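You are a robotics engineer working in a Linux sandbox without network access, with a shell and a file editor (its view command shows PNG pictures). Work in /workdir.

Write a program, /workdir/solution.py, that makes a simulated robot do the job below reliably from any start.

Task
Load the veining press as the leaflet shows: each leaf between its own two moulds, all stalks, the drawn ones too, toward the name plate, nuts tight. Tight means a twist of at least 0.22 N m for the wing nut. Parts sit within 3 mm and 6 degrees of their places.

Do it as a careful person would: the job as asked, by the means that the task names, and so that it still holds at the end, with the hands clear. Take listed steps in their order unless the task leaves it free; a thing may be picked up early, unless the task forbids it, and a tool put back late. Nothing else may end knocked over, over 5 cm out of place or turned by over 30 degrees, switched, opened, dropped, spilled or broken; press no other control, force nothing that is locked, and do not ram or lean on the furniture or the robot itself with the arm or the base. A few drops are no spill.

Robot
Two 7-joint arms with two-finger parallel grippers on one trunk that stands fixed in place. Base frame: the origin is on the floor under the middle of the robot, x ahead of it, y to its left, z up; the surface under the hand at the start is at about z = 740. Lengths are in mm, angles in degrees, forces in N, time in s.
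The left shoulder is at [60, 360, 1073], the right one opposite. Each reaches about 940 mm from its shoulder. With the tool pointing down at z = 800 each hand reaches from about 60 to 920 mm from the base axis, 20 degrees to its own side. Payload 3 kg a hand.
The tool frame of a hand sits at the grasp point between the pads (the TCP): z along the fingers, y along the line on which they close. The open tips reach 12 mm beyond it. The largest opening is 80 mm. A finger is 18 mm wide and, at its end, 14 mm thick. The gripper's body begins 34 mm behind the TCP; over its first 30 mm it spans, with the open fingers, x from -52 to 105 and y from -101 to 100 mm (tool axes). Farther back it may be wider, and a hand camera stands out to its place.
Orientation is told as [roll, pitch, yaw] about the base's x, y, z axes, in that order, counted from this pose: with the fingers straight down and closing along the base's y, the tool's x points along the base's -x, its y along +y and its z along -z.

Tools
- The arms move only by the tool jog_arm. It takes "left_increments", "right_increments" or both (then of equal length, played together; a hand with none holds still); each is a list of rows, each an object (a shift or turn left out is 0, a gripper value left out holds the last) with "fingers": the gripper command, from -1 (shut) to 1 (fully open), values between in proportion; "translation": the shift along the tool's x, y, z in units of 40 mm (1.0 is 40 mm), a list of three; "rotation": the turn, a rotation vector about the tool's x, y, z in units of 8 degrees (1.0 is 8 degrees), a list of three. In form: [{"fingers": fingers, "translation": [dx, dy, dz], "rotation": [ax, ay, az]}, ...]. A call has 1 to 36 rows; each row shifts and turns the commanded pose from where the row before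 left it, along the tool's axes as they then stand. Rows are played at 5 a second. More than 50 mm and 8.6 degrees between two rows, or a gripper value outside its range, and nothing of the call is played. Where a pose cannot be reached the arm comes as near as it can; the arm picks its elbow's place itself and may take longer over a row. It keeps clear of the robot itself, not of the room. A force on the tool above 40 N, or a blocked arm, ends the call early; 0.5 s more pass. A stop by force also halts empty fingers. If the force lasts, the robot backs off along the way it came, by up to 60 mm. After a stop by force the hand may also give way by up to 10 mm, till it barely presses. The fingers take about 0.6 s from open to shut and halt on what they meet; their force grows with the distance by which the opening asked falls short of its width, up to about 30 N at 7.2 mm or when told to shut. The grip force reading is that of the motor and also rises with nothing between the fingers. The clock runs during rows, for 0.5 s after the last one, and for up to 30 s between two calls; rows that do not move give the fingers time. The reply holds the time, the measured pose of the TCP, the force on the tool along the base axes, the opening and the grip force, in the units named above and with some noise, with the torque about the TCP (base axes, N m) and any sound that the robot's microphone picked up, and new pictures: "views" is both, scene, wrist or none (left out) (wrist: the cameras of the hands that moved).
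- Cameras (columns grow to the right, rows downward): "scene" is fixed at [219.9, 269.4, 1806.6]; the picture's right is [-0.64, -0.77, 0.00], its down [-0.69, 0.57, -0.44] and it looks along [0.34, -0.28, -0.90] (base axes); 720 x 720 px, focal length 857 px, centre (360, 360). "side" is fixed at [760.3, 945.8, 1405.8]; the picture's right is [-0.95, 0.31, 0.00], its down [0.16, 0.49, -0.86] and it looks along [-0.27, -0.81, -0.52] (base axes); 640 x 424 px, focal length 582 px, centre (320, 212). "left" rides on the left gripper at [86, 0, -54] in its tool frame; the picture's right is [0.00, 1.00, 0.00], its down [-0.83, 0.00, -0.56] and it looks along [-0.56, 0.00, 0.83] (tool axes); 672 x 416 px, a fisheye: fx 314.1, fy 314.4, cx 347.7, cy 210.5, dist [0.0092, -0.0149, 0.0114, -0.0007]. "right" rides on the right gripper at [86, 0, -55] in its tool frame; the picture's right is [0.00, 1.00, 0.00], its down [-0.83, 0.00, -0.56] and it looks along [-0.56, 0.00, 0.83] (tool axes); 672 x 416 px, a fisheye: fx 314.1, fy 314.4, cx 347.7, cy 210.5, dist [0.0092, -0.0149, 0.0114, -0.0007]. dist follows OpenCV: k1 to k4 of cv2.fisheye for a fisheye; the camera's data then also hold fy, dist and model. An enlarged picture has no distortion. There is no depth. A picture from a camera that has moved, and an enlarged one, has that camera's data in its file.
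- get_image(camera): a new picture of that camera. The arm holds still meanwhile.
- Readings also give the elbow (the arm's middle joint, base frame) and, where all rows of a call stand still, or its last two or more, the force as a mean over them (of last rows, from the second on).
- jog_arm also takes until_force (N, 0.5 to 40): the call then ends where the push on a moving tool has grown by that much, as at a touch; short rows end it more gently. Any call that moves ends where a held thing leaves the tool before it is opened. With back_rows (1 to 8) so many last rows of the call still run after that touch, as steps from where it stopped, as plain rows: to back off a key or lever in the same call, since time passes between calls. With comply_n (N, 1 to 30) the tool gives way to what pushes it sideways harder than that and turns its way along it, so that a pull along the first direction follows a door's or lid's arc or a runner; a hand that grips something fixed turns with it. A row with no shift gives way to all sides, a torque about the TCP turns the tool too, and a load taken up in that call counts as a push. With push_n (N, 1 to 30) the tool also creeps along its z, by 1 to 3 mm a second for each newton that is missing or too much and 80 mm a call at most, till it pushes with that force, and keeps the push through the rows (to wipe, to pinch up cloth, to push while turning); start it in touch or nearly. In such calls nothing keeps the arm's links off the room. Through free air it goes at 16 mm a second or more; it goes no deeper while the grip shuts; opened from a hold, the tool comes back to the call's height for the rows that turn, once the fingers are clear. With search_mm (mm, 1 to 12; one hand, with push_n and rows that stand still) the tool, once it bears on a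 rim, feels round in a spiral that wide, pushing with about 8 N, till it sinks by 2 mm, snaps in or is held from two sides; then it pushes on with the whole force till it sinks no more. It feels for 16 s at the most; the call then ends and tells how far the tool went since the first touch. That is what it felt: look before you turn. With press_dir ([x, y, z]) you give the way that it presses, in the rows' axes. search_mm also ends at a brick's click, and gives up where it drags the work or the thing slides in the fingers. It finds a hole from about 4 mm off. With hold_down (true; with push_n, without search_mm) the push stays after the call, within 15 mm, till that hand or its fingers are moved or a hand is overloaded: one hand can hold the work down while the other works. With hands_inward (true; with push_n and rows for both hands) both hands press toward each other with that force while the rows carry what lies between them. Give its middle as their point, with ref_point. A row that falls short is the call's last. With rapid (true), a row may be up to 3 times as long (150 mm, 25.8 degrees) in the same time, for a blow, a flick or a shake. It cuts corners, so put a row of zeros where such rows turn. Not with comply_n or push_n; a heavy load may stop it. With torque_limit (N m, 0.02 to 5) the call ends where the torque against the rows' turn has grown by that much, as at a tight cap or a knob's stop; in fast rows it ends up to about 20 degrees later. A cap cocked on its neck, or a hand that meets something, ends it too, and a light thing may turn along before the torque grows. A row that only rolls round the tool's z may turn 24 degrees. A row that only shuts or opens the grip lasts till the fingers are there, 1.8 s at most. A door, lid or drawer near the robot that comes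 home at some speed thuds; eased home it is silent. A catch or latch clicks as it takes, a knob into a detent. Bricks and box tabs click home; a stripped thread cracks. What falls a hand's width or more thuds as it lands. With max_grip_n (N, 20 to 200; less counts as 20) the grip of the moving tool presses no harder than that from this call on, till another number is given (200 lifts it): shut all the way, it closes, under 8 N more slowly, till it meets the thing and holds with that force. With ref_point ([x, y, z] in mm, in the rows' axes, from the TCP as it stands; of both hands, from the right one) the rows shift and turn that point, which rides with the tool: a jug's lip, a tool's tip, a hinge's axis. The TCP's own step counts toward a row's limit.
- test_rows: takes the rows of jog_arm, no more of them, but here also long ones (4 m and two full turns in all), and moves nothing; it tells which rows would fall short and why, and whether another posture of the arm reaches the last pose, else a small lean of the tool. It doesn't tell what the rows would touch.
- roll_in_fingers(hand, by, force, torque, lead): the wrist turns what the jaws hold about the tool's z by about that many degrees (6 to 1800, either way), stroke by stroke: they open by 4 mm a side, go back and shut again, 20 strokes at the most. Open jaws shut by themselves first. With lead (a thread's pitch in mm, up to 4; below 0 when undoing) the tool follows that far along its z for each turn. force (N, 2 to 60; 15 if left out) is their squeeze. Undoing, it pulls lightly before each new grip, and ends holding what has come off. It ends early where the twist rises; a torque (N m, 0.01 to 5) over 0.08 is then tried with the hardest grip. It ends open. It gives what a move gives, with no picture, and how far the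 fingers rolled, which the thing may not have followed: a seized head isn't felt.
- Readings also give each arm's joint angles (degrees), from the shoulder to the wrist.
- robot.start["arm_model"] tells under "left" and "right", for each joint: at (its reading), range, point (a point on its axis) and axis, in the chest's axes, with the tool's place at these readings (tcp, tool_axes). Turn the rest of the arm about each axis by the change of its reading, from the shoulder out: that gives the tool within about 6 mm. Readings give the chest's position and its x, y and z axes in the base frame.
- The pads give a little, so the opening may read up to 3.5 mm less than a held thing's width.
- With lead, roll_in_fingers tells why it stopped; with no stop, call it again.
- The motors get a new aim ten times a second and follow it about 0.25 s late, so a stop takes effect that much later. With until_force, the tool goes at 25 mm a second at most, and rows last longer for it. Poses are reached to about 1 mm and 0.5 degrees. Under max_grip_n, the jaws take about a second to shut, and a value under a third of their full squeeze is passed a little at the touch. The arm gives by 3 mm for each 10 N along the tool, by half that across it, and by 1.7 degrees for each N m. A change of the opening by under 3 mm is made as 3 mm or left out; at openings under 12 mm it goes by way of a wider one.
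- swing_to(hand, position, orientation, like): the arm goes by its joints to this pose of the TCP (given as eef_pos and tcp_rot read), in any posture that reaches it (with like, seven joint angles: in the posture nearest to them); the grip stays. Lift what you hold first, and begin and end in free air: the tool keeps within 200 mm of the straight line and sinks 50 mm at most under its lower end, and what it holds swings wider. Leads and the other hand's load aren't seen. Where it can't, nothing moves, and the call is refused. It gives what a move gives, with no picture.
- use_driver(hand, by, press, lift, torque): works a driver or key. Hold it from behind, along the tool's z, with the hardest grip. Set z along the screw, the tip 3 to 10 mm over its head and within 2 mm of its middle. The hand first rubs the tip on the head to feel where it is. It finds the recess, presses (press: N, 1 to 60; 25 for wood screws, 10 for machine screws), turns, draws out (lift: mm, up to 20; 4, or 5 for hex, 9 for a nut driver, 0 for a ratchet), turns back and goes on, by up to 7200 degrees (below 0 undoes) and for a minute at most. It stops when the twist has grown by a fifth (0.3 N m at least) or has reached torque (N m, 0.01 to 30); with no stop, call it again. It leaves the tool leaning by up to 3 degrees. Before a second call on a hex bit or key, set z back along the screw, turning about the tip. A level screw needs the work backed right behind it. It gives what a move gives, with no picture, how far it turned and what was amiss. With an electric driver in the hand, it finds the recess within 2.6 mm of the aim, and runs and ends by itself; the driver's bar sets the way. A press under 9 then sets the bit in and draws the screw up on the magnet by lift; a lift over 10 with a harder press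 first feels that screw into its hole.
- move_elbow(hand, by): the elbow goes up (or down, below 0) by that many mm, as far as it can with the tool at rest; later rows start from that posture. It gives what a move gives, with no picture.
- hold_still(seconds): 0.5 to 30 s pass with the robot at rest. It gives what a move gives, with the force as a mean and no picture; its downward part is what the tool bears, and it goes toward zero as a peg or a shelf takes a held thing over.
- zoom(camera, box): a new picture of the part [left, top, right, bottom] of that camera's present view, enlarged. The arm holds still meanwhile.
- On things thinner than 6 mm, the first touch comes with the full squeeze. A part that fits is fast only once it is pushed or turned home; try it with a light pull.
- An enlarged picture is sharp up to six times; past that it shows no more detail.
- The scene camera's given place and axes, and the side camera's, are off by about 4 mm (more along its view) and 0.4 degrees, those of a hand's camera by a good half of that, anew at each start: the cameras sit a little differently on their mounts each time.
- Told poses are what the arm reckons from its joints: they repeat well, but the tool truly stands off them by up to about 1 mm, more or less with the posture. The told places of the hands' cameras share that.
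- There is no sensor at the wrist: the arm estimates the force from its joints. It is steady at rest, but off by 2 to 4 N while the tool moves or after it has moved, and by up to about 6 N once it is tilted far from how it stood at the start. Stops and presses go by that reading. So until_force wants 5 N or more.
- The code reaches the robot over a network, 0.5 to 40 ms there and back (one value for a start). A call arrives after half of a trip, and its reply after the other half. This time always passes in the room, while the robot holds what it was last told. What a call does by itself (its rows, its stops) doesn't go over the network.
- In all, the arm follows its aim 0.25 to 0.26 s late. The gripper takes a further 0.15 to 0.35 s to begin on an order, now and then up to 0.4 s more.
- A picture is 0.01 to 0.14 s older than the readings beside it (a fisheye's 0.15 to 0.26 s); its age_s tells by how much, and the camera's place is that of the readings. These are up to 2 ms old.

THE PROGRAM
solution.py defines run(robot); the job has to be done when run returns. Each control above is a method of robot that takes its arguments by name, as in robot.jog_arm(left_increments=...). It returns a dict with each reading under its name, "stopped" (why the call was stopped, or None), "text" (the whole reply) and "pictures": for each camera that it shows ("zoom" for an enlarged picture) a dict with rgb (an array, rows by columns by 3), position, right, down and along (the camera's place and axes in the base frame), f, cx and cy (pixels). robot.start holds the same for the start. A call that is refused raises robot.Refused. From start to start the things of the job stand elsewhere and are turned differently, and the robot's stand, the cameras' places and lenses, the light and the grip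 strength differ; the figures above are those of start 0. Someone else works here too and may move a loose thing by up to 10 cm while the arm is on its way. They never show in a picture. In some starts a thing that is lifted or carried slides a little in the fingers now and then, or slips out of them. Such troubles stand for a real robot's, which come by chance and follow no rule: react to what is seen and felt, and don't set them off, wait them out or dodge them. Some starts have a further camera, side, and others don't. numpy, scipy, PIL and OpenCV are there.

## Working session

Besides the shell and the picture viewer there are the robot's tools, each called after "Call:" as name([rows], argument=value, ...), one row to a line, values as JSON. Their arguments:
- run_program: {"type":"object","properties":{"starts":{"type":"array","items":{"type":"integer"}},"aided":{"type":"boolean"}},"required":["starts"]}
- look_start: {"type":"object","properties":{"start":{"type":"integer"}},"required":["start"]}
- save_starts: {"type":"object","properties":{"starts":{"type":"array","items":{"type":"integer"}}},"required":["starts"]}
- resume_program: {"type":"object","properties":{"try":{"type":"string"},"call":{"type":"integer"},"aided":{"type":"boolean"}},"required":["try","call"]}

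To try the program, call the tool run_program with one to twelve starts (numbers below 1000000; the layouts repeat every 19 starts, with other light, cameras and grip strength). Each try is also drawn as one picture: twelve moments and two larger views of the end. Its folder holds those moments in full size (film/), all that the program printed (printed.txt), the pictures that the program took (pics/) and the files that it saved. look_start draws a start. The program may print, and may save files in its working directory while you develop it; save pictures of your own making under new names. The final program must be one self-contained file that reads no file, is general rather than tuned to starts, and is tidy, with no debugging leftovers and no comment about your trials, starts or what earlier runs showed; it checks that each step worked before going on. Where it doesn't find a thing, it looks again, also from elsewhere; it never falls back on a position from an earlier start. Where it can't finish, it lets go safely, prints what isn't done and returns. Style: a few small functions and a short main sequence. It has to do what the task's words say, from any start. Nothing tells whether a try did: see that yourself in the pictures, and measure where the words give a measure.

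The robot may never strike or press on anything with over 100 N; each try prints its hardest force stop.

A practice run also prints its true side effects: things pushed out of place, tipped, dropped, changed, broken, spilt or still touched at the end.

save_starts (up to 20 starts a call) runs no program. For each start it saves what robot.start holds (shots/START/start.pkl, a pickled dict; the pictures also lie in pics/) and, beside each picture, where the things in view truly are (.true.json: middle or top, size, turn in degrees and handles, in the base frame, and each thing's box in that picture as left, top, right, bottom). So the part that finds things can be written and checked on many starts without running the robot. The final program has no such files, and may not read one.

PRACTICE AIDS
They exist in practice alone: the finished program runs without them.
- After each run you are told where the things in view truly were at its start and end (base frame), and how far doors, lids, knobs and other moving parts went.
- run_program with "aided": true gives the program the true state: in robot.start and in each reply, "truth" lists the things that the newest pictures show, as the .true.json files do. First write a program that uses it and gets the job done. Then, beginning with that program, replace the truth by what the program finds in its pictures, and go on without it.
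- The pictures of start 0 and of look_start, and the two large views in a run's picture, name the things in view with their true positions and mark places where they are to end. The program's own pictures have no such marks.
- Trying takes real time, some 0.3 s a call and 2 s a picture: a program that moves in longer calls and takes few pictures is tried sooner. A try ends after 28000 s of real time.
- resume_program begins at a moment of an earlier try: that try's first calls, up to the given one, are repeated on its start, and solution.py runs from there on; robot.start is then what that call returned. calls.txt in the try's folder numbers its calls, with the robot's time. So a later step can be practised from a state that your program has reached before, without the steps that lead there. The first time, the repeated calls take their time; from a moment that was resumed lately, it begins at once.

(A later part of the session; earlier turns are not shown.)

```bash
cd /workdir && cat src/f_bench.py src/h_steps.py
```

```text
# ---------------------------------------------------------------- the table

@lru_cache
def hand_faces(opening):
    return [ConvexHull(piece).equations for piece in fingers(opening) + HAND]


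def pierce(points, pieces):
    return any((points @ faces[:, :3].T + faces[:, 3] < 0).all(1).any() for faces in pieces)


class Bench:
    """The two arms and what they have seen of the table."""

    def __init__(self, robot):
        self.arms = [Arm(robot, side) for side in ("left", "right")]
        self.arm = self.arms[1]           # the one at work; the other is parked
        self.views, self.surveys = [], 0
        self.closeup = None               # the picture of the part measured last
        self.emptied = []                 # places cleared since the last survey
        self.press = self.foot = None     # the base's pose, and the middle of the leaflet's lower edge
        self.room, self.boards = None, []  # over the area: the distance to the nearest thing
        self.topmost, self.stack, self.nuts = BASE, BASE_TOP, set()
        self.setbacks, self.bumps = 0, []  # in the present step; bumps are points that stopped the fingers
        self.random = np.random.default_rng(0)

    def use(self, arm):
        if arm is not self.arm or abs(arm.joints[2]) > 60:
            self.arm.park()
            self.arm = arm
            arm.unfold()
        return arm

    def arm_for(self, T):
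        """The nearer arm, unless it would be cramped there."""
        def effort(arm):
            distance = apart(arm.shoulder, T)
            return distance + 320 * (distance < 430) - 30 * (arm is self.arm)
        return self.use(min(self.arms, key=effort))

    def survey(self):
        """Pictures of the whole table, each time from other places."""
        ahead, aside, height = [(0, 180, 395), (40, 110, 330), (-30, 250, 360)][self.surveys % 3]
        self.views, self.emptied = [], []
        for arm in sorted(self.arms, key=lambda arm: arm is not self.arm):
            self.use(arm).grip(80)
            y = 130 + arm.sign * aside
            for x in (370, 600 + ahead):
                arm.travel(pose((x, y, TABLE + height)) @ DOWN)
                self.views.append(arm.look(box((x - 100, x + 340), (y - 320, y + 320), (TABLE,))))
            arm.table_colour += np.nanmedian([view.colour(AREA[::4, 20:240:4]) for view in self.views[-2:]], (0, 1, 2))
        bare = np.pad(likeness(self.views, AREA, "table") > 0.25, 1)
        self.room = 2 * cv2.distanceTransform(bare.astype(np.uint8), cv2.DIST_L2, 5)[1:-1, 1:-1]
        self.surveys += 1
        if self.stack == BAR_TOP:
            self.measure_boards()
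        if self.foot is not None:
            self.measure_press(pose(yaw=self.arm_for(self.press).heading(self.press)) @ DOWN)

    def measure_boards(self):
        """Finds the two nut boards. The close pictures join the survey, in which a washer hardly shows."""
        self.boards = []
        for guess in self.candidates(BOARD):
            arm = self.arm_for(guess)
            arm.face(guess, distance=170)
            self.views.append(arm.look_at(BOARD, guess, 40))
            T, share = best_fit(fit(self.views[-1:], BOARD, guess @ pose((0, y, 0), yaw), (6, 6, 0.3, 0.1, 0.1, 6))
                                for y in range(-12, 13, 6) for yaw in (-6, 0, 6))
            if share > 0.7:
                self.boards.append(T)
            if len(self.boards) == 2:
                break

    def behind_leaflet(self, points, margin):
        x, y, z = np.moveaxis(points - self.foot, -1, 0)
        return (abs(y) < LEAFLET_WIDTH / 2 + 25) & (x + margin > z / LEAFLET_SLOPE)

    def press_points(self):
        tops = [grid(np.linspace(-x, x, 36), np.linspace(-y, y, 20), z).reshape(-1, 3)
                for x, y, z in ((86, 46, BASE_TOP), (70, 29, self.stack))]
        studs = [ring(6, z, x, 8) for x in STUDS for z in np.arange(STUD_TOP + 2, self.stack, -5)]
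        nuts = [ring(radius, z, x) for x in self.nuts for radius in (8, 15, 22) for z in (105, 116)]
        return carry(self.press, np.vstack(tops + studs + nuts))

    def clearance(self, ground=()):
        """A test of whether the hand has room at a pose; ground holds further points to keep off."""
        hard = np.vstack([self.press_points(), *self.bumps, *ground])
        clutter = AREA[::3, ::3][self.room[::3, ::3] == 0] + (0, 0, 28)

        def clear(tool, opening):
            tips, body = carry(tool, np.vstack(fingers(opening))), carry(tool, np.vstack(HAND))
            faces = hand_faces(opening)
            return not (tips[:, 2].min() < TABLE + 0.6 or body[:, 2].min() < TABLE + 4
                        or self.behind_leaflet(tips, 1).any() or self.behind_leaflet(body, 6).any()
                        or pierce(carry(inv(tool), hard), faces)
                        or body[:, 2].min() < TABLE + 28 and pierce(carry(inv(tool), clutter), faces[2:]))
        return clear

    def free_spots(self):
        """Three roomy places on the bare table, near the press and this arm."""
        to_press, to_arm = (norm(AREA[..., :2] - T[:2, 3], axis=2) for T in (self.press, self.arm.shoulder))
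        merit = np.minimum(self.room, 130) - 0.15 * abs(to_press - 260) - 0.2 * abs(to_arm - 580)
        spots = []
        for _ in range(3):
            spots.append(AREA[np.unravel_index(merit.argmax(), merit.shape)])
            merit[norm(AREA - spots[-1], axis=2) < 70] = -np.inf
        return spots

    def candidates(self, part):
        """Where the survey shows something like the part on the table, the likeliest first."""
        allowed = np.maximum.accumulate(self.room > 12, axis=1) & ~self.behind_leaflet(AREA, 8)
        allowed &= AREA[..., 0] < self.foot[0] + 50
        allowed &= (abs(carry(inv(self.press), AREA)[..., :2]) > (90, 50)).any(2)
        found = [found for rest in {part.rests[0], part.rests[-1]}
                 for found in spot(self.views, part, AREA, TABLE + rest, allowed)]
        found.sort(key=lambda found: -found[0])
        places, emptied = [], [T for taken, T in self.emptied if taken is part]
        for score, T in found:
            if score > max(0.1, 0.4 * found[0][0]) and all(apart(T, other) > 25 for other in places + emptied):
                places.append(T)
        return places[:5]

    def measure(self, part, guess):
        """The part's pose from a close look near the guess; None if it isn't there."""
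        arm, views = self.arm_for(guess), []
        reach = abs(part.corners).max() + 25
        middle = raised(guess, part.top / 2)
        arm.grip(80)
        for spin in {NUT: (-55, 0, 55), WASHER: (-35, 35)}.get(part, (0, 60) if self.setbacks else (0,)):
            arm.face(middle, spin, max(125, reach + 50))
            views.append(arm.look(middle[:3, 3] + box((-reach, reach), (-reach, reach), (0,))))
        self.closeup = views[0]
        if part is NUT:
            T, share = nut_pose(views, middle[:3, 3])
        else:
            levels = [TABLE + rest for rest in part.rests] if guess[2, 3] < TABLE + 17 else [guess[2, 3]]
            T, share = flat_pose(views, part, [at_height(guess, level) for level in levels], reach + 15)
        return T if share > 0.65 else None

    def find(self, part, seat=None, upper=None):
        """The measured pose of a part. After a setback it may also lie askew over its seat."""
        astray = [self.press @ seat] if self.setbacks and seat is not None else []
        for guess in astray + self.candidates(part):
            T = self.measure(part, guess)
            if T is None or guess[2, 3] > TABLE + 17 and T[2, 3] < guess[2, 3] - 4:
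                continue
            if part not in MOULDS.values() or (self.setbacks if T[2, 2] < 0 else is_upper(self.closeup, T) == upper):
                return T
        raise Trouble(f"no {part.name} was found")

    def measure_press(self, tool):
        """Looks at the press from both sides, past what the hand holds, with the tool turned as given."""
        arm, model = self.arm, loaded_base(self.stack)
        for _ in range(3):
            above, views = raised(self.press, 20), []
            above[:3, :3] = tool[:3, :3]
            for eye in sorted((above @ pose((-10, side, -130)) for side in (-80, 80)), key=lambda T: apart(T, arm.aim)):
                arm.travel(eye)
                views.append(arm.look_at(model, self.press))
            guess = pose((*self.press[:2, 3], TABLE), yaw_of(self.press))
            T, share = best_fit(fit(views, model, guess, (3, 3, 1.5, 0.05, 0.05, 3), reaches)
                                for reaches in ((2, 1.5, 1, 0.8), (8, 5, 3, 1.5, 0.8)))
            if share > 0.55:
                self.press = T
                return
            arm.go(raised(arm.aim, 170))
            view = arm.look(guess[:3, 3] + box((-200, 200), (-200, 200), (0,)))
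            T = spot([view], BASE, guess[:3, 3] + grid(*[np.arange(-210, 210, 2.0)] * 2, 0), TABLE)[0][1]
            self.press = min((T, T @ pose(yaw=180)), key=lambda way: abs(wrap(yaw_of(way) - yaw_of(guess))))
        raise Trouble("the press cannot be measured")


def calibrate(bench, arm):
    """Measures the base from all round, and with it how the arm's camera sits; returns the pictures."""
    bench.use(arm)
    eyes = [bench.press @ pose((0, 0, 30), yaw, lean) @ pose((0, 0, 150)) @ DOWN
            for yaw in (0, 90, 180, 270) for lean in (-22, 15)]
    views, seen = [], []
    for eye in sorted(eyes, key=arm.wrist):
        if arm.reaches(eye):
            arm.travel(eye)
            view = arm.look_at(BASE, bench.press, 20)
            T, share = fit([view], BASE, bench.press, (20, 20, 5, 1, 1, 5), (10, 6, 3, 1.5))
            if share > 0.5:
                views.append(view)
                seen.append(T)
    if len(views) < 4:
        raise Trouble("the base cannot be measured")
    x = np.zeros(12)
    for reach in (1.5, 1, 0.8):
        found = [match_edges(view, BASE, T, reach) for view, T in zip(views, seen)]

        def residuals(x):
            arm.mount_error = nudge(x[:6])
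            return np.concatenate([misses(v, bench.press @ nudge(x[6:]), m)[m[3] > EDGE] for v, m in zip(views, found)])

        for tolerance in (3, 1, 0.2):
            x = adjust(residuals, x, (9, 9, 9, 1, 1, 1, 20, 20, 2, 0.3, 0.3, 9), tolerance)
        arm.mount_error = nudge(x[:6])
        seen = [bench.press @ nudge(x[6:])] * len(views)
    bench.press = pose((*seen[0][:2, 3], TABLE), yaw_of(seen[0]))
    return views


def get_ready(bench):
    """Finds the base, its name plate and the leaflet, and calibrates both hand cameras."""
    if not bench.views:
        bench.survey()
    score, bench.press = spot(bench.views, BASE, AREA, TABLE)[0]
    if score < 0.3:
        raise Trouble("the base was not found")
    views = [view for arm in sorted(bench.arms, key=lambda arm: arm is not bench.arm) for view in calibrate(bench, arm)]
    front, back = (name_plate_seen(views, bench.press @ pose(yaw=yaw)) for yaw in (0, 180))
    if abs(front - back) < 0.04:
        raise Trouble("the name plate was not found")
    bench.press = bench.press @ pose(yaw=0 if front > back else 180)
    roughly = pose(leaflet_foot(bench.views))
    arm = bench.arm_for(roughly)
    arm.face(roughly @ pose((-30, 0, 0)), distance=220)
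    bench.foot = leaflet_foot(bench.views + [arm.look(carry(roughly, box((-40, 40), (-230, 230), (0,))))])


# ---------------------------------------------------------------- the steps

def hollow(bench, views):
    """A leaf's place in the top mould as these pictures show it; the mould has some play on the studs."""
    guess = bench.press @ pose((0, 0, bench.stack - 10))
    T, share = fit(views, bench.topmost, guess, (2, 2, 1, 0.1, 0.1, 2), (2.5, 1.5, 0.8))
    if share < 0.5:
        raise Trouble(f"the {bench.topmost.name} cannot be measured")
    return raised(T, 8)


def seated(bench, part, seat):
    """Whether a look shows the part's edges on that seat, and what lies under it hidden."""
    arm, goal, views, is_leaf = bench.arm, bench.press @ seat, [], part in LEAVES.values()
    model, spins, enough, too_high = top_face(part), (0,), 0.6, 4
    if part is WASHER:                    # steel on steel: only the near side of its rim shows
        model, spins, enough = Part(part.name, part.solids, part.colours), (-60, 60), 0.27
    elif is_leaf:
        model, spins, too_high = part, (-50, 50), 1.6
    arm.grip(80)
    for spin in spins:
        arm.face(goal, spin, 120)
        views.append(arm.look_at(bench.topmost if is_leaf else part, goal, 20 if is_leaf else 12))
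    if part is not WASHER and shows(views, goal, bench.topmost.colours[0]) > 0.25:
        return False
    goal = hollow(bench, views) if is_leaf else goal
    T, share = best_fit(fit(views, model, raised(goal, z), (2, 2, 1, 1, 1, 3), (2.5, 1.5, 0.8)) for z in (0, 2))
    miss = step_between(goal, T)
    return share > enough and miss[2] < too_high and (abs(miss) < (3, 3, 4, 4, 4, 4)).all()


def stack_plate(bench, part, upper=False):
    """Puts a mould or the bar over the studs."""
    seat = pose((0, 0, bench.stack))
    if not (bench.setbacks and seated(bench, part, seat)):
        seats = [seat, seat @ pose(yaw=180)] if part is BAR else [seat]
        slide_on(bench, line_up(bench, fetch(bench, part, bench.find(part, seat, upper), seats, 16)), 4)
        release(bench.arm)
        if not seated(bench, part, seat):
            raise Trouble(f"the {part.name} is not seated")
    bench.topmost, bench.stack = part, bench.stack + part.top


def lay_leaf(bench, part):
    """Lays a leaf in the hollow of the top mould."""
    seat = pose((0, 0, bench.stack - 2))
    if not (bench.setbacks and seated(bench, part, seat)):
        fetch(bench, part, bench.find(part, seat), [raised(seat, 1)], 16)
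        arm = bench.arm
        arm.travel(raised(line_up(bench, seat), 9))
        place = hollow(bench, [arm.look_at(bench.topmost, bench.press @ seat)]) @ inv(arm.hold)
        arm.go(raised(place, 6))
        arm.lower(raised(place, 0.7), 6, 2)
        release(arm)
        if not seated(bench, part, seat):
            raise Trouble(f"the {part.name} does not lie in its hollow")
    bench.topmost = part


def put_washer(bench, stud):
    """Puts a washer over a stud, as far down as the fingers allow."""
    seat = pose((stud, 0, bench.stack))
    if not (bench.setbacks and seated(bench, WASHER, seat)):
        seats = [pose((stud, 0, STUD_TOP - 3.3), yaw) for yaw in range(0, 360, 30)]
        place = line_up(bench, fetch(bench, WASHER, bench.find(WASHER), seats, 28))
        lowest = min(carry(place, np.vstack(fingers(WASHER.span)))[:, 2].min(), (place @ bench.arm.hold)[2, 3])
        slide_on(bench, raised(place, (bench.press @ seat)[2, 3] + 0.5 - lowest), 1.5)
        release(bench.arm)
        if not seated(bench, WASHER, seat):
            raise Trouble("the washer is not on its stud")


def screwed(nut, angle):
    """The nut's pose after turning down by that angle."""
    return raised(nut @ pose(yaw=-angle), -PITCH * angle / 360)


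def start_nut(bench, stud):
    """Sets a nut on a stud and gives it a first long turn, pressing lightly; returns its pose."""
    seats = [pose((stud, 0, STUD_TOP - 2.5), yaw) for yaw in range(0, 360, 90)]
    seat = fetch(bench, NUT, bench.find(NUT, pose((stud, 0, NUT_SEAT))), seats, 4)
    arm = bench.arm
    seat = seat @ pose(yaw=135 - arm.wound(bench.press @ seat @ inv(arm.hold)))
    slide_on(bench, line_up(bench, seat), 1.8)
    turn = step_between(inv(arm.hold), pose(yaw=-8) @ inv(arm.hold))
    arm.press_down([as_row(turn)] * 34, 5)
    turned = arm.pose
    arm.go(raised(turned, 5), 2)
    if arm.force[2] > -4 and arm.pose[2, 3] > turned[2, 3] + 1:
        raise Trouble("the nut has not taken the thread")
    release(arm)
    bench.nuts.add(stud)
    if bench.arm_for(turned) is not arm:
        bench.measure_press(pose(yaw=bench.arm.heading(turned)) @ DOWN)
    return screwed(bench.press @ seat, 272)


def nut_on(bench, stud):
    """The pose of the nut that stands on this stud, or None."""
    top = bench.press @ pose((stud, 0, NUT_SEAT))
    T = bench.measure(NUT, top)
    return None if T is None or apart(T, top) > 12 or tilt_of(T) > 8 else pose(T[:3, 3], yaw_of(T))


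def grip_wings(arm, nut):
    """Grips a nut on its stud by the flats of its wings, with the finger tips on its hub; returns its pose."""
    hold = min((nut @ pose((0, 0, 22), yaw) @ DOWN for yaw in (0, 180)), key=lambda T: abs(arm.wound(T) - 60))
    arm.go(raised(hold, 15))
    above = arm.lower(raised(hold, -4), 6, 1.3)
    arm.grip(0)
    if not (0 < above < 8 and 2 < arm.width < 5):
        raise Trouble("the fingers miss the wings of the nut")
    return raised(nut, above - 4)


def run_down(arm, nut):
    """Turns the nut until its wings pry the fingers apart, which takes over 0.4 N m."""
    arm.grip(12)
    for _ in range(16):
        nut = grip_wings(arm, nut)
        stroke, pried = arm.wound(arm.aim) + 90, arm.width + 1.8
        count = 1 if nut[2, 3] > TABLE + NUT_SEAT + 2 else int(stroke / 14) + 1
        for _ in range(count):
            if arm.width < pried:
                arm.roll(stroke / count)
        nut, tight = screwed(nut, stroke), arm.width >= pried
        arm.grip(arm.width + 9)
        arm.go(raised(arm.aim, 15))
        if tight:
            return arm.rise()
        arm.roll(-180)
    raise Trouble("the nut does not get tight")


def fasten_nut(bench, stud):
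    """Screws a nut onto the stud, unless one is there, and tightens it."""
    nut = nut_on(bench, stud) if stud in bench.nuts else None
    if nut is None:
        bench.nuts.discard(stud)
        nut = start_nut(bench, stud)
    elif nut[2, 3] > TABLE + NUT_SEAT + 1.7 and not bench.setbacks:
        raise Trouble("the nut is not down on its washer")
    run_down(bench.arm, nut)


def insist(bench, step, *details):
    """Does a step; after a setback it frees the hand, looks everything over again and starts the step anew."""
    bench.bumps = []
    for bench.setbacks in range(9):
        try:
            if bench.setbacks:
                bench.survey()
            return step(bench, *details)
        except Trouble as trouble:
            print(f"Setback: {trouble}")
            let_go(bench)
    raise Trouble("too many setbacks")


def run(robot):
    steps = [("measuring the press", get_ready)]
    for colour, mould in MOULDS.items():
        steps += [(f"lower {mould.name}", stack_plate, mould), (LEAVES[colour].name, lay_leaf, LEAVES[colour]),
                  (f"upper {mould.name}", stack_plate, mould, True)]
    steps += [(BAR.name, stack_plate, BAR), ("looking for the small parts", Bench.survey)]
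    steps += [(WASHER.name, put_washer, stud) for stud in STUDS]
    steps += [(name, fasten_nut, stud) for name in (NUT.name, "last check of a nut") for stud in STUDS]
    bench = Bench(robot)
    try:
        bench.use(bench.arms[0])
        while steps:
            insist(bench, *steps[0][1:])
            steps.pop(0)
        bench.arm.park()
    except (Trouble, robot.Refused) as trouble:
        print(f"Stopped: {trouble}. Not done: {', '.join(step[0] for step in steps)}")
```

```bash
cd /workdir && cat src/g_handle.py; cat dev/trace.py
```

```text
# ---------------------------------------------------------------- picking and placing

def grips_on(part, T):
    """The tool's poses for gripping the part at T, each with a cost."""
    frame, ends, yaws, most = T @ pose((0, 0, 5)), (0,), (0, 180), 15
    on_pad = [(-15, 9), (-10, 9), (-15, 10.5), (-18, 9)]
    if part in LEAVES.values():
        frame, yaws, on_pad = T @ pose((0, -50, 0)), (-90,), [(0, 8), (0, 10), (4, 9), (-4, 9), (0, 11.7)]
        if T[2, 2] < 0:
            frame, most, on_pad = frame @ pose(pitch=180), 50, [(-4, 8), (-6, 9), (-8, 11), (0, 11.7)]
    elif part is WASHER:
        frame, yaws, most, on_pad = pose(carry(T, (0, 0, 1))), range(0, 360, 15), 25, [(5, 9), (5, 10), (0, 11.7)]
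    elif part is NUT:
        frame, most = pose(carry(T, (0, 0, 16.5)), bearing(T[:, 0]) + 90), 55
        on_pad = [(0, 2.5), (0, 5), (0, 7), (0, 8.5)]
        on_pad += [(side * x, z) for x, z in ((3, 6), (3, 8), (6, 7), (7.5, 8), (4, 9.5), (7.5, 9)) for side in (-1, 1)]
    elif T[2, 2] < 0:
        frame, ends, most, on_pad = frame @ pose(roll=180), (-55, 55), 40, [(-6, 9), (6, 9)]
    grips = []
    for end, yaw, lean, (rank, (x, z)) in product(ends, yaws, range(-most, most + 1, 5), enumerate(on_pad)):
        if part is WASHER:                # toward the lowest corner of the pad
            x *= -lean / most
        grips.append((abs(lean) / 20 + 0.4 * rank, frame @ pose((end, 0, 0), yaw, lean) @ DOWN @ pose((-x, 0, -z))))
    return grips


def open_grips(clear, part, T):
    """The grips for which the hand has room; those with little to spare cost more."""
    shifts = [pose(at) for at in ring(2.5, 0, count=4)]
    return [(cost + 3 * any(not clear(shift @ grip, part.opening) for shift in shifts), grip)
            for cost, grip in grips_on(part, T) if clear(grip, part.opening) and clear(grip, part.span)]


def plan(bench, grips, T, goals, opening, most_lean=90):
    """The easiest arm, grip and goal for moving a thing from T, or None; after a setback it tries others."""
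    clear, options = bench.clearance(), []
    for (cost, grip), arm in product(grips, bench.arms):
        cost += arm.strain(grip) + 0.3 * (arm is not bench.arm) + min(bench.setbacks, 2) * bench.random.random()
        if cost < 25:
            options += [(cost + extra + arm.strain(place), arm, grip, goal, place) for extra, goal in goals
                        for place in [goal @ inv(T) @ grip] if tilt_of(place @ DOWN) < most_lean]
    failed = []
    for _, arm, grip, goal, place in sorted(options, key=lambda option: option[0]):
        if not any(arm is other and abs(tool - like).max() < 8 and abs(tool - like)[:3, :3].max() < 0.05
                   for other, like in failed for tool in (grip, place)) and clear(place, opening):
            there = [at_height(grip, CARRY), grip]
            if bench.use(arm).reaches(*there, there[0], at_height(place, CARRY), place):
                return arm, grip, goal
            failed.append((arm, place if arm.reaches(*there) else grip))
            if len(failed) > 20:
                break


def reach_down(bench, goal, play):
    """Lowers the open hand to the goal. Where the fingers are stopped, they keep off from then on."""
    arm = bench.arm
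    arm.go(raised(goal, 20))
    if arm.lower(goal, 8, 3) > play:
        across = arm.width / 2 + np.linspace(0, 14, 6)
        bench.bumps.append(carry(arm.pose, box(range(-9, 10, 3), np.r_[across, -across], (13,))))
        raise Trouble("the fingers are blocked")


def take(bench, part, T, grip):
    """Has a last look at the part, grips it and lifts it."""
    arm = bench.arm
    arm.grip(part.opening)
    arm.travel(raised(grip, 60))
    seen, share = fit([arm.look_at(part, T)], part, T, (3, 3, 0.4, 1, 1, 3), (3, 1.5, 0.8))
    if share < 0.45:
        raise Trouble(f"the {part.name} has been moved")
    grip = pose(seen[:3, 3], wrap(yaw_of(seen @ inv(T)))) @ pose(-T[:3, 3]) @ grip
    reach_down(bench, grip, 4)
    if part.span < 30 and T[2, 3] < TABLE + 11 or tilt_of(T) > 60:      # it lies low: rest the tips beside it
        arm.lower(raised(grip, -3), 5, 1)
    arm.grip(0, 20 if part.span < 30 else 200)
    arm.part, arm.hold = part, inv(arm.pose) @ seen
    arm.check_grip()
    bench.emptied.append((part, T))
    arm.go(raised(arm.aim, 20), 10)
    arm.rise()
    arm.check_grip()


def measure_hold(arm):
    """Checks how the part sits in the fingers. One picture tells little depth, so it first expects no slip."""
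    arm.check_grip()
    held = arm.pose @ arm.hold
    view = arm.look_at(arm.part, held)
    T, share = fit([view], arm.part, held, (0.3, 0.3, 0.3, 2, 2, 2), (1.5, 0.8))
    slipped = fit([view], arm.part, held, (4, 4, 4, 6, 6, 6))
    if slipped[1] > share + 0.05:
        T, share = slipped
    if share < 0.5:
        raise Trouble(f"the {arm.part.name} has slipped in the fingers")
    arm.hold = inv(arm.pose) @ T


def release(arm):
    opening, arm.part = arm.part.opening, None
    arm.grip(opening)
    arm.go(raised(arm.aim, 15), 10)
    arm.rise()


def set_down(arm, goal):
    """Puts what the hand holds on the table."""
    place = goal @ inv(arm.hold)
    place = raised(place, max(0, TABLE + 0.8 - carry(place, np.vstack(fingers(arm.width)))[:, 2].min()))
    arm.travel(raised(place, 20))
    arm.lower(place, 6)
    release(arm)


def table_places(bench, part, T):
    """Poses on the bare table, with costs."""
    rolls, gaps, places = (0,), (1, 4), []
    if part is NUT:                       # it rights itself from a small tilt, or else is laid on its side
        rolls = np.sign(T[2, 1]) * np.array((0, 15, 28, 33, 114))
    elif T[2, 2] < 0:                     # what lies face down is stood on its end, to fall over
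        rolls, gaps = (-56, -62, -68, -74, 180), (1, 8, 16)
    for at, yaw, roll in product(bench.free_spots(), range(0, 360, 30), rolls):
        place = pose(at, yaw, pitch=roll) if part in MOULDS.values() else pose(at, yaw, roll=roll)
        cost = abs(roll) / 4 + 2 * place[0, 2] * (part is NUT)
        places += [(cost + gap / 4, raised(place, TABLE + gap - part.lowest(place))) for gap in gaps]
    return places


def pull(bench, frame, by, spots, opening, ground=(), press=0):
    """Draws a thing along the frame's -y, with the finger tips at one of the spots: behind it, or pressing on it."""
    clear = bench.clearance(ground)
    hooks = [(rank / 2 + abs(lean - 20) / 10, frame @ pose(at, 90, -lean) @ pose(yaw=spin) @ DOWN @ pose((-x, 0, -12)))
             for rank, at in enumerate(spots) for lean in range(10, 36, 5) for spin, x in ((0, 9), (180, -9))]
    hooks = [(cost, hook) for cost, hook in hooks
             if all(clear(pose(-way * frame[:3, 1]) @ hook, opening) for way in range(0, int(by), 8))]
    choice = plan(bench, hooks, frame, [(0, frame @ pose((0, -by - 3, 0)))], opening)
    if choice:
        arm, hook, goal = choice
        arm.grip(opening)
        arm.travel(raised(hook, 60))
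        reach_down(bench, hook, 2)
        end = goal @ inv(frame) @ arm.aim
        if press:
            arm.press_down([{}] * 5 + arm.rows(arm.aim, end, arm.joints[6], 4, 8), press)
        else:
            arm.lower(end, 20)
        arm.go(pose(3 * frame[:3, 1] + (0, 0, 12)) @ arm.aim, 10)
        arm.rise()
    return bool(choice)


def pull_flat(bench, part, T, by):
    if not pull(bench, T, by, [(0, part.corners[:, 1].max() + 5, part.top - 5.5)], 60):
        raise Trouble(f"the {part.name} is out of reach")


def away_from_robot(T):
    return T if T[0, 1] > 0 else T @ pose(yaw=180)


def free_bar(bench, T):
    """Draws the bar off the leaflet until the hand fits over it, and first the cork block if that is in the way."""
    T, clear = away_from_robot(T), bench.clearance()
    for by in range(4, 100, 2):
        drawn = T @ pose((0, -by, 0))
        if any(clear(grip, BAR.opening) for _, grip in grips_on(BAR, drawn @ pose((0, 4, 0)))[::4]):
            break
    bench.survey()
    cork = away_from_robot(bench.find(CORK))
    needed = np.vstack([box((-69, 69), (-19,), (0,)), box((-25, 25), (-37,), (0,))])      # the bar, and a finger
    x, y, _ = carry(inv(cork) @ drawn, needed).T
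    overlap = 23 - y[(abs(x) < 112) & (y > -40)].min(initial=23)
    if overlap > 0:
        pull_flat(bench, CORK, cork, min(overlap + 1, 40))
    pull_flat(bench, BAR, T, by)
    return drawn


def rake(bench, part, T, ground):
    """Draws a part that lies awkwardly out onto the open table; returns about where it is then."""
    ways, room = [], np.minimum(bench.room, 12) * (AREA[..., 0] > 360)
    for yaw in range(0, 360, 30):
        turned = pose((*T[:2, 3], TABLE), yaw_of(T) + yaw)
        corners = carry(inv(turned) @ T, part.corners)
        low, high = corners.min(0), corners.max(0)
        x, y, _ = np.moveaxis(carry(inv(turned), AREA) - low, -1, 0)
        ahead = (-15 < x) & (x < high[0] - low[0] + 15) & (-65 < y) & (y < -10)
        frame = turned @ pose(((low[0] + high[0]) / 2, high[1], 0))
        aside = inv(frame) @ bench.press
        merit = room[ahead].sum() / (high[0] - low[0] + 30) * (8 + frame[0, 1] + aside[1, 3] / norm(aside[:2, 3]))
        ways.append((merit * bench.random.uniform(1, 1.3), frame))
    for _, frame in sorted(ways, key=lambda way: -way[0])[:7]:
        spots, press = [carry(inv(frame) @ T, (0, 0, part.top / 2)) + (0, 0, part.top / 2 + 1.5)], 6
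        if part is NUT:
            heights = (1.2, 9.3, carry(T, part.corners)[:, 2].max() - TABLE - 5)
            spots, press = [(x, 4, z) for z in heights for x in (0, -4, 4, -8, 8)], 0
        if pull(bench, frame, 60, spots, 3, ground, press):
            return pose(-57 * frame[:3, 1]) @ T
    bench.bumps = []
    raise Trouble(f"the {part.name} is out of reach")


def board_points(bench, part, T):
    """Points on the nut boards, each with a peg for the nut and a rib for the washer."""
    shapes = [grid(np.linspace(-60, 60, 81), np.linspace(-18, 18, 25), 8.5).reshape(-1, 3),
              grid(np.linspace(-40, -32, 5), np.linspace(-17, 17, 18), 16).reshape(-1, 3),
              *(ring(3.5, z, 25, 12) for z in (11, 14, 17))]
    for board in bench.boards:
        wrong_way = (carry(inv(board), T[:3, 3])[0] > 0) != (part is NUT)
        yield carry(board @ pose(yaw=180 * wrong_way), np.vstack(shapes))


def fetch(bench, part, T, seats, most_lean):
    """Lifts the part at T in a grip that suits one of its seats on the press; returns that seat."""
    for _ in range(6):
        T = raised(T, max(0, TABLE - part.lowest(T)))
        ground = list(board_points(bench, part, T))
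        if bench.bumps and part.lowest(T) < TABLE + 3:
            ground.append(surroundings(bench.closeup, part, T))
        grips = open_grips(bench.clearance(ground), part, T)
        if choice := plan(bench, grips, T, [(0, bench.press @ seat) for seat in seats], part.opening, most_lean):
            take(bench, part, T, choice[1])
            return inv(bench.press) @ choice[2]
        if choice := plan(bench, grips, T, table_places(bench, part, T), part.opening):
            arm, grip, guess = choice
            take(bench, part, T, grip)
            measure_hold(arm)
            set_down(arm, guess)
        elif part is BAR and bench.behind_leaflet(carry(T, BAR.corners), 80).any():
            guess = free_bar(bench, T)
        else:
            guess = rake(bench, part, T, ground)
        if (T := bench.measure(part, at_height(guess, TABLE))) is None:
            raise Trouble(f"the {part.name} is not where it was put")
    raise Trouble(f"no grip was found for the {part.name}")


def line_up(bench, seat):
    """Measures the press and the held part; returns the tool's pose that puts the part on the seat."""
    arm = bench.arm
    bench.measure_press(bench.press @ seat @ inv(arm.hold))
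    measure_hold(arm)
    return bench.press @ seat @ inv(arm.hold)


def slide_on(bench, place, play):
    """Lowers the held part over the studs to within the play of its place; if it catches, tries a little aside."""
    arm = bench.arm
    entry = bench.press[2, 3] + STUD_TOP - (place @ arm.hold)[2, 3]
    arm.travel(raised(place, entry + 14))
    for aside in sorted(box(range(-2, 3), range(-1, 2), (0,)), key=lambda cell: norm(cell * (0.9, 1, 1))):
        trial = pose(carry(pose(yaw=yaw_of(place)), 1.3 * aside)) @ place
        for height in (entry + 4, entry + 3):
            arm.go(raised(trial, height), 5)
        if arm.lower(at_height(arm.aim, place[2, 3] + max(entry - 8, 0)), 5.5, 1) > play:
            continue
        if arm.lower(at_height(arm.aim, place[2, 3]), 8, 3) > 1.5:        # on the shoulder below the thread
            arm.press_down([{}] * 3, 8, search_mm=2)
        if arm.pose[2, 3] < place[2, 3] + play:
            return arm.check_grip()
    raise Trouble(f"the {arm.part.name} does not go onto the studs")


def let_go(bench):
    """Puts down whatever the hand still holds and raises the hand."""
    arm = bench.arm
    try:
        arm.jog([{}] * 3)
        if arm.part:
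            arm.check_grip()
            arm.rise()
            held = arm.pose @ arm.hold
            set_down(arm, pose(bench.free_spots()[0] + (0, 0, 1) - (*held[:2, 3], arm.part.lowest(held))) @ held)
    except Trouble:
        arm.part = None
    arm.grip(arm.width + 12)
    arm.rise()


#TRACE
import pickle, time, traceback, os, functools, sys
np.set_printoptions(precision=1, suppress=True, linewidth=200)
LOG=[]; STATES=[]; ST=dict(t=0,n=0,truth={},bench=None,dump=[],step=0)
_vinit=View.__init__
def _init(self,arm,pic):
    _vinit(self,arm,pic); p=dict(pic); p['rgb']=cv2.imencode('.jpg',pic['rgb'],[1,92])[1]; self.n=len(LOG)
    self.rec=dict(pic=p,side=arm.side,pose=arm.pose,width=arm.width,mount=arm.mount_error,table=arm.table_colour.copy(),fits=[],arm=None,call=ST['n']); LOG.append(self.rec)
View.__init__=_init
BUF=[]
def say(*a): print(f"[{ST['n']} {ST['t']:.0f}s]",*a)
def ps(T): return None if T is None else f"{T[:3,3]} y{yaw_of(T):.1f} t{min(tilt_of(T),999):.1f}"
_fit=fit
def fit(views,part,guess,slack,reaches=(5,3,1.5,.8)):
    T,q=_fit(views,part,guess,slack,reaches)
    for v in views: v.rec['fits'].append((part.name,T,q,guess,(part.solids,part.rims,v.in_the_way))); v.rec['mount']=v.arm.mount_error
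    if not ST.get('quiet'): say('  fit',part.name,'v%d'%views[0].n,'q%.2f'%q,ps(T),'d',step_between(guess,T))
    return T,q
def wrapf(name,show,quiet=False,owner=None):
    f=getattr(owner,name) if owner else globals()[name]
    @functools.wraps(f)
    def g(*a,**k):
        if quiet: ST['quiet']=True
        try: r=f(*a,**k)
        finally:
            if quiet: ST['quiet']=False
        s=show(r,*a,**k)
        if s: say(name,s)
        return r
    setattr(owner,name,g) if owner else globals().__setitem__(name,g)
wrapf('calibrate',lambda r,b,arm:f"{arm.side} {len(r)} {np.round(step_between(np.eye(4),arm.mount_error),2).tolist()} {ps(b.press)}",True)
wrapf('get_ready',lambda r,b:f"press {ps(b.press)} foot {b.foot}")
wrapf('measure_boards',lambda r,b:str([ps(T) for T in b.boards]),True,Bench)
wrapf('measure',lambda r,b,p,g:f'{p.name} v{b.closeup.n} {ps(r)} q{max([f[2] for f in b.closeup.rec["fits"]] or [0]):.2f} shows {ST.get("shows",0):.2f}',True,Bench)
wrapf('surroundings',lambda r,*a:str(len(r))+' points')
wrapf('name_plate_seen',lambda r,*a:f"{r:.2f}")
wrapf('nut_pose',lambda r,v,n:f"v{v[0].n} q{r[1]:.2f} {ps(r[0])}",True)
wrapf('plan',lambda r,b,g,T,goals,*a:f"{len(g)} grips: "+(f"{r[0].side} grip {ps(r[1]@DOWN)} w{r[0].wrist(r[1]):.0f} goal {ps(r[2])} w{r[0].wrist(r[2]@inv(T)@r[1]):.0f} lean {tilt_of(r[2]@inv(T)@r[1]@DOWN):.0f}" if r else 'none'))
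wrapf('take',lambda r,b,p,*a:f"{p.name} w {b.arm.width}")
wrapf('pull',lambda r,b,T,by,*a:f"{r} {ps(T)} by {by:.0f}")
wrapf('shows',lambda r,v,T,c:ST.update(shows=r))
wrapf('face_up',lambda r,*a:None if r else 'FACE DOWN')
wrapf('lower',lambda r,arm,goal,*a,**k:f"touch {r:.1f} at {arm.pose[:3,3]} aim {goal[:3,3]}" if r and a not in((6,2),(6,1.3)) else None,owner=Arm)
wrapf('candidates',lambda r,b,p:f"{p.name} {[T[:2,3].astype(int).tolist() for T in r]}",owner=Bench)
wrapf('press_down',lambda r,arm,*a,**k:f'{k} to {arm.pose[:3,3]} w{arm.width} F{arm.force} '+(str(ST['last']['stopped'])[:120] if k else ''),owner=Arm)
wrapf('grip_wings',lambda r,arm,n:f'z {r[2,3]:.1f} ({n[2,3]:.1f}) w{arm.width} {ST["dump"][-1:]}'+str(ST['dump'].clear() or ''))
wrapf('roll',lambda r,arm,a:ST['dump'].append(f"{arm.width}/{ST['last'][arm.side+'_ft_torque'][2]:.1f}") if a>0 else None,owner=Arm)
wrapf('park',lambda r,arm:f'{arm.side} twisted {arm.joints}' if abs(arm.joints[2])>60 else None,owner=Arm)
wrapf('jog',lambda r,arm,*a,**k:r[:150] if r and 'as much as was asked' not in r and 'it sank and' not in r else None,owner=Arm)
wrapf('run_down',lambda r,arm,n:f"from {ps(n)} strokes {ST['dump'][-4:]}"+str(ST['dump'].clear() or ''))
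_go=Arm.go
def go(self,goal,step=40,**k):
    r=_go(self,goal,step,**k)
    m=step_between(goal,self.pose)
    if not r and step not in (2,10) and (norm(m[:3])>3.5 or norm(m[3:])>2): say('  short',self.side,m,ps(goal@DOWN),'F',self.force)
    return r
Arm.go=go
def plain(x,b):
    if isinstance(x,Part): return ('PART',x.name)
    if isinstance(x,Arm): return ('ARM',b.arms.index(x))
    if isinstance(x,View): return ('VIEW',b.arms.index(x.arm),x.rec['pic'],x.in_the_way)
    if isinstance(x,(list,tuple)): return type(x)(plain(y,b) for y in x)
    return x
def unplain(x,b):
    if isinstance(x,tuple) and x and isinstance(x[0],str):
        if x[0]=='PART': return {p.name:p for p in [BASE,BAR,CORK,BOARD,WASHER,NUT,*MOULDS.values(),*LEAVES.values()]}[x[1]]
        if x[0]=='ARM': return b.arms[x[1]]
        if x[0]=='VIEW':
            v=View(b.arms[x[1]],{**x[2],'rgb':cv2.imdecode(x[2]['rgb'],1)}); v.in_the_way=x[3]; return v
    if isinstance(x,(list,tuple)): return type(x)(unplain(y,b) for y in x)
    return x
def checkpoint(b):
    import copy
    arms=[{k:copy.deepcopy(plain(v,b)) for k,v in vars(a).items() if k!='robot'} for a in b.arms]
    for a in arms: a['lens']['rgb']=np.zeros(a['lens']['rgb'].shape[:2]+(0,))
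    STATES.append(dict(n=ST['n'],step=ST['step'],arms=arms,bench={k:(copy.copy(v) if isinstance(v,(set,dict)) else plain(v,b)) for k,v in vars(b).items() if k!='arms'}))
_binit=Bench.__init__
def binit(b,robot):
    global RESUME
    if not RESUME: return _binit(b,robot)
    if isinstance(RESUME,list):
        def when(r):
            return [float(l.split()[1]) for l in open(f'/workdir/runs/{r[0]}/calls.txt') if l.split()[:1]==[str(r[1])]][0]
        RESUME=min(RESUME,key=lambda r:abs(when(r)-robot.start['time']))
    S=[s for s in pickle.load(open([p for p in (f'/workdir/runs/{RESUME[0]}/{n}.pkl' for n in ('states','views')) if os.path.exists(p)][0],'rb'))['states'] if s['n']<=RESUME[1]][-1]
    b.arms=[Arm.__new__(Arm) for _ in range(2)]
    for a,d in zip(b.arms,S['arms']): vars(a).update({k:unplain(v,b) for k,v in d.items()}); a.robot=robot; a.joints=robot.start[a.side+'_joint angles']
    vars(b).update({k:unplain(v,b) for k,v in S['bench'].items()})
    if 'bare' in vars(b): b.room=2*cv2.distanceTransform(np.pad(b.bare,1).astype(np.uint8),cv2.DIST_L2,5)[1:-1,1:-1]; b.boards=[]; del b.bare
    b.bumps=[]; b.random=np.random.default_rng(0); ST['n']=RESUME[1]; ST['skip']=S['step']; b.use=lambda arm:None
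    if S['n']!=RESUME[1]:
        for a in b.arms: a.read(robot.start); a.aim=a.pose
Bench.__init__=binit
_insist=insist
def insist(bench,step,*d):
    vars(bench).pop('use',None)
    if ST['step']>=ST.get('skip',0):
        ST['n0']=ST['n']
        if ST['step']>=ST.get('skip',0)+STEPS: raise SystemExit
        say('=====',ST['step'],step.__name__,*[getattr(x,'name',x) for x in d]); ST['bench']=bench; checkpoint(bench)
        if 'experiment' in globals(): experiment(bench); raise SystemExit
        _insist(bench,step,*d)
    ST['step']+=1
class Proxy:
    def __init__(s,r): s.r=r
    def __getattr__(s,n):
        f=getattr(s.r,n)
        if n in('start','Refused'): return f
        def g(**k):
            if RESUME and ST['n']-ST.get('n0',ST['n'])>450: print('TOO LONG'); raise SystemExit
            d=f(**k); ST['n']+=1; ST['t']=d.get('time',ST['t']); ST['last']=d
            if 'sound' in d['text'] or 'heard' in d['text']: say('SOUND',[l[:100] for l in d['text'].split('\n') if 'sound' in l or 'heard' in l])
            return d
        return g
_run=run
def run(robot):
    t0=time.time()
    try: _run(Proxy(robot))
    except SystemExit: pass
    except Exception: traceback.print_exc(file=sys.stdout)
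    pickle.dump(dict(views=LOG[:420]),open('views.pkl','wb')); pickle.dump(dict(states=STATES),open('states.pkl','wb'))
    print(' '*100*PAD+'END real %.0f s'%(time.time()-t0))
```

```bash
cd /workdir && cat /tmp/x.py; cat dev/ev.sh dev/lg.sh; dev/ev.sh 061_start137 200 | cut -c1-190
```

```text
NDROP=lambda step:1
RND=np.random.default_rng(int(time.time()))
DROPS=int(os.environ.get('DROPS',1))
_fetch=fetch
def fetch(bench,part,*a):
    r=_fetch(bench,part,*a)
    key=('drop',ST['step'])
    if ST.get(key,0)<NDROP(ST['step']):
        ST[key]=ST.get(key,0)+1
        arm=bench.arm; goal=at_height(bench.press@r@inv(arm.hold),CARRY)
        rows=arm.rows(arm.aim,goal,arm.joints[6],40,8)
        k=int(RND.random()**1.5*len(rows)*0.85)
        rows=rows[:k+4]; rows[k]['fingers']=(part.span+10)/40-1
        arm.jog(rows+[{}]*2); arm.aim=arm.pose
        say('DROPPED',part.name,'at',arm.pose[:3,3])
        raise Trouble('dropped')
    return r
#!/bin/bash
for r in /workdir/runs/$1*; do echo "## $r"; cut -c1-140 $r/printed.txt | grep -E "=====|Setback|Stopped|Error|Traceback|pull |DROPPED|FACE|short|left the tool|search|plan .*t(15|28|33|114|56|62|68|74|180)\.0 w[-0-9]* lean" | grep -v "Setback: dropped" | sed 's/stopped in row.*hand)//' | awk '/=====/{s=$0;next}{if(s){print s;s=""};print}' | head -${2:-30}; done
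#!/bin/bash
for r in /workdir/runs/$1*; do echo "## $r"; grep -v "  fit \|^\.\.\.\|grip_wings\|nut_pose\|nut board\|measure_boards" $r/printed.txt | head -${2:-44} | cut -c1-165; done
## /workdir/runs/061_start137
[83 110s] ===== 1 stack_plate blue mould
[99 132s] DROPPED blue mould at [512.7 350.1 885.6]
[178 238s] ===== 2 lay_leaf rose leaf
[195 269s] DROPPED rose leaf at [555.  161.3 885.3]
[277 390s] ===== 3 stack_plate blue mould True
[293 414s] DROPPED blue mould at [610.8  87.9 884.1]
[369 518s] ===== 4 stack_plate yellow mould
[389 548s] DROPPED yellow mould at [492.3 284.6 885.1]
[472 656s] ===== 5 lay_leaf round leaf
[488 687s] DROPPED round leaf at [581.5 255.6 885.3]
[570 807s] ===== 6 stack_plate yellow mould True
[586 833s] DROPPED yellow mould at [467.5 256.9 886. ]
[656 928s] press_down {'search_mm': 2} to [466.9 257.2 804.9] w55.2 F[1.3 0.6 3.2] : it sank and bears again, or
[663 936s] ===== 7 stack_plate red mould
[679 959s] DROPPED red mould at [469.3 257.9 884.2]
[739 1045s] pull True [545.  283.7 740. ] y-147.0 t0.0 by 60
[778 1097s] ===== 8 lay_leaf willow leaf
[794 1127s] DROPPED willow leaf at [524.7 205.7 885.5]
[844 1198s] pull False [599.4 241.  740. ] y-7.4 t0.0 by 60
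[844 1198s] pull False [618.8 248.4 740. ] y-37.4 t0.0 by 60
[854 1216s] pull True [573.8 189.6 740. ] y-217.4 t0.0 by 60
[901 1281s] ===== 9 stack_plate red mould True
[917 1304s] DROPPED red mould at [548.4  84.9 885.4]
[995 1410s] ===== 10 stack_plate press bar
[1036 1466s] pull True [674.9 198.7 740.9] y-105.1 t0.1 by 30
[1045 1479s] pull True [759.6 246.6 741.7] y-91.9 t0.4 by 34
[1061 1501s] DROPPED press bar at [622.7 261.  885.4]
Setback: no press bar was found
Setback: no press bar was found
Setback: no press bar was found
Setback: no press bar was found
Setback: no press bar was found
Setback: no press bar was found
Setback: no press bar was found
Setback: no press bar was found
Stopped: too many setbacks. Not done: press bar, looking for the small parts, washer, washer, wing nut, wing nut, last check of a nut, last 
```

```bash
cd /workdir && awk '/===== 5 lay_leaf/,/===== 7/' runs/061_start137/printed.txt | cut -c1-200 | head -80; cat dev/show.py
```

```text
[472 656s] ===== 5 lay_leaf round leaf
[472 656s] candidates round leaf [[686, 272], [668, 196], [572, 222], [588, 294]]
[476 665s] measure round leaf v97 [685.1 269.7 755.5] y-101.9 t0.3 q1.00 shows 0.99
[477 665s] plan 35 grips: left grip [636.1 280.  763.3] y-191.9 t0.3 w-184 goal [481.2 253.6 788.3] y-14.2 t0.0 w-83 lean 0
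[482 676s]   fit round leaf v98 q0.96 [685.2 270.  755.8] y-102.0 t0.3 d [-0.3  0.1  0.3  0.  -0.  -0.1]
[487 685s] take round leaf w 3.9
[488 687s] SOUND ['heard: thud']
[488 687s] DROPPED round leaf at [581.5 255.6 885.3]
Setback: dropped
[514 724s]   fit press v103 q0.81 [481.4 253.6 741.3] y-14.6 t0.0 d [ 0.1 -0.   1.3 -0.  -0.  -0.4]
[514 724s]   fit press v103 q0.81 [481.4 253.5 741.3] y-14.6 t0.0 d [ 0.1 -0.   1.3 -0.  -0.  -0.4]
[521 734s] candidates round leaf [[660, 266], [670, 196], [574, 222], [500, -304], [574, -306]]
[528 746s] measure round leaf v107 None q0.33 shows 0.00
[535 756s] measure round leaf v109 [657.6 263.8 755.9] y-93.5 t12.6 q1.00 shows 0.99
[536 756s] plan 12 grips: left grip [607.5 266.7 755. ] y-183.4 t7.6 w-174 goal [481.4 253.6 788.3] y-14.6 t0.0 w-84 lean 5
[541 769s]   fit round leaf v111 q0.95 [658.  264.5 756.3] y-93.4 t12.1 d [-0.8  0.4  0.2 -0.5 -0.4  0.1]
[546 778s] take round leaf w 3.9
[552 786s]   fit press v112 q0.96 [481.5 253.7 741.1] y-14.3 t0.0 d [ 0.1  0.2  1.1 -0.  -0.   0.3]
[552 786s]   fit press v112 q0.95 [481.5 253.6 741.1] y-14.3 t0.0 d [ 0.1  0.1  1.1 -0.  -0.   0.3]
[554 787s]   fit round leaf v114 q0.93 [416.2 320.5 882.7] y-14.2 t1.7 d [ 0.1 -0.1  0.1 -0.5 -1.5  0.1]
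[554 787s]   fit round leaf v114 q0.93 [416.2 320.5 882.8] y-14.2 t1.8 d [ 0.1 -0.1  0.1 -0.4 -1.6  0.1]
[558 791s]   fit yellow mould v115 q0.92 [480.9 254.1 779.1] y-14.3 t0.0 d [-0.7  0.3  0.   0.   0.  -0.1]
[570 807s]   fit yellow mould v116 q0.84 [480.8 253.9 779.6] y-14.4 t0.0 d [-0.7  0.   0.5  0.  -0.  -0.1]
[570 807s]   fit round leaf v116 q0.87 [480.  253.7 787.6] y-13.5 t1.0 d [-0.7 -0.4  0.   0.4 -0.8  0.9]
[570 807s]   fit round leaf v116 q0.85 [479.6 253.7 788.9] y-13.6 t0.7 d [-1.1 -0.4 -0.7  0.2 -0.6  0.8]
[570 807s] ===== 6 stack_plate yellow mould True
[570 807s] candidates yellow mould [[456, 54]]
[574 813s] measure yellow mould v118 [455.7  53.7 741.3] y-123.7 t0.0 q1.00 shows 1.00
[575 813s] plan 42 grips: left grip [464.   66.2 755.3] y-123.7 t0.0 w-88 goal [481.5 253.7 789.1] y-14.3 t0.0 w-0 lean 0
[580 821s]   fit yellow mould v119 q1.00 [456.2  54.2 741.2] y-123.6 t0.1 d [-0.7  0.1 -0.1 -0.   0.1  0.1]
[585 830s] take yellow mould w 55.7
[586 833s] DROPPED yellow mould at [467.5 256.9 886. ]
Setback: dropped
[612 868s]   fit press v124 q0.86 [481.  254.2 741.5] y-14.2 t0.0 d [-0.6  0.4  1.5  0.  -0.   0. ]
[612 868s]   fit press v124 q0.85 [481.1 254.3 741.5] y-14.2 t0.0 d [-0.6  0.5  1.5  0.  -0.   0.1]
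[616 871s]   fit yellow mould v126 q0.51 [479.5 254.7 787.6] y-14.6 t0.8 d [-1.6  0.1 -1.9 -0.2 -0.8 -0.4]
[616 871s]   fit yellow mould v126 q0.55 [478.9 254.2 790.9] y-14.5 t0.7 d [-2.  -0.6 -0.6 -0.1 -0.7 -0.3]
[616 871s] candidates yellow mould [[484, 146]]
[623 879s] measure yellow mould v127 [481.  254.6 780.2] y-14.4 t0.6 q0.92 shows 1.00
[630 889s] measure yellow mould v129 [483.8 145.6 741.2] y-6.4 t0.3 q0.93 shows 1.00
[631 889s] plan 2 grips: left grip [468.8 147.3 756.6] y-6.4 t0.3 w21 goal [481.  254.2 789.5] y-14.2 t0.0 w-0 lean 0
[636 895s]   fit yellow mould v131 q0.91 [483.3 145.5 741.4] y-6.3 t0.4 d [-0.4 -0.2  0.2  0.  -0.1  0. ]
[641 904s] take yellow mould w 55.2
[647 909s]   fit press v132 q0.78 [481.5 254.1 741.8] y-14.3 t0.0 d [ 0.4 -0.   1.8 -0.  -0.  -0.1]
[647 909s]   fit press v132 q0.77 [481.5 254.1 741.7] y-14.3 t0.0 d [ 0.5 -0.   1.7 -0.  -0.  -0.1]
[649 910s]   fit yellow mould v134 q0.89 [524.3 325.1 875.2] y-14.3 t0.4 d [-0.1  0.5 -0.  -0.  -0.2  0. ]
[649 910s]   fit yellow mould v134 q0.90 [524.2 325.2 875.3] y-14.4 t0.3 d [-0.3  0.6  0.1  0.  -0.1 -0. ]
[655 920s] lower touch 31.3 at [467.3 258.1 837.6] aim [467.7 257.8 806.3]
[656 928s] press_down {'search_mm': 2} to [466.9 257.2 804.9] w55.2 F[1.3 0.6 3.2] stopped in row 3 (left hand): it sank and bears again, or is held from two sides; the commanded pose is now the measu
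[663 936s]   fit yellow mould v135 q0.80 [479.8 254.4 791.3] y-13.6 t0.5 d [-1.7 -0.1  1.6 -0.1  0.5  0.7]
[663 936s]   fit yellow mould v135 q0.82 [479.6 254.5 792. ] y-13.6 t0.9 d [-1.9 -0.   0.2 -0.1  0.9  0.7]
[663 936s] ===== 7 stack_plate red mould
"""usage: show.py run idx-expr cols width : pictures of a traced run with their last fit"""
from off import *
PARTS={p.name:p for p in [BASE,BAR,CORK,BOARD,WASHER,NUT,*MOULDS.values(),*LEAVES.values()]}
def views(run):
    D=pickle.load(open(f'/workdir/runs/{run}/views.pkl','rb')); V=[]
    class Lazy:
        recs=D['views']
        def __len__(s): return len(s.recs)
        def __getitem__(s,i):
            r=s.recs[i]; a=types.SimpleNamespace(side=r['side'],mount_error=r['mount'],table_colour=r['table'],pose=r['pose'],width=r['width'])
            p=dict(r['pic']); p['rgb']=cv2.imdecode(p['rgb'],1); v=View(a,p); v.rgb=p['rgb']; v.rec=r
            if r['fits'] and isinstance(r['fits'][-1][4],tuple): v.in_the_way=r['fits'][-1][4][2]
            return v
    return Lazy()
if __name__=='__main__':
    V=views(sys.argv[1]); idx=list(eval(sys.argv[2])); ims=[]; lab=[]
    for i in idx:
        v=V[i]; F=v.rec['fits']
        if F:
            n,T,q,g,b=max(F,key=lambda f:f[2]); ims.append(overlay(v,Part(n,b[0],[],b[1]) if isinstance(b,tuple) else PARTS[n],T)); lab.append(f'{i} {n} {q:.2f}')
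        else: ims.append(v.rgb); lab.append(i)
    montage(ims,'/tmp/a.png',int(sys.argv[3]),int(sys.argv[4]),lab)
```

```bash
cd /workdir && python dev/show.py 061_start137 "[116,117,124,125,126,127,132,133,135]" 3 520; ls runs/061_start137 runs/061_start137/film
```

```text
runs/061_start137:
calls.txt
film
film.png
pics
printed.txt
solution.py
states.pkl
views.pkl

runs/061_start137/film:
00_0s.png
01_53s.png
02_114s.png
03_180s.png
04_287s.png
05_445s.png
06_716s.png
07_884s.png
08_1090s.png
09_1342s.png
10_1650s.png
11_1959s.png
```

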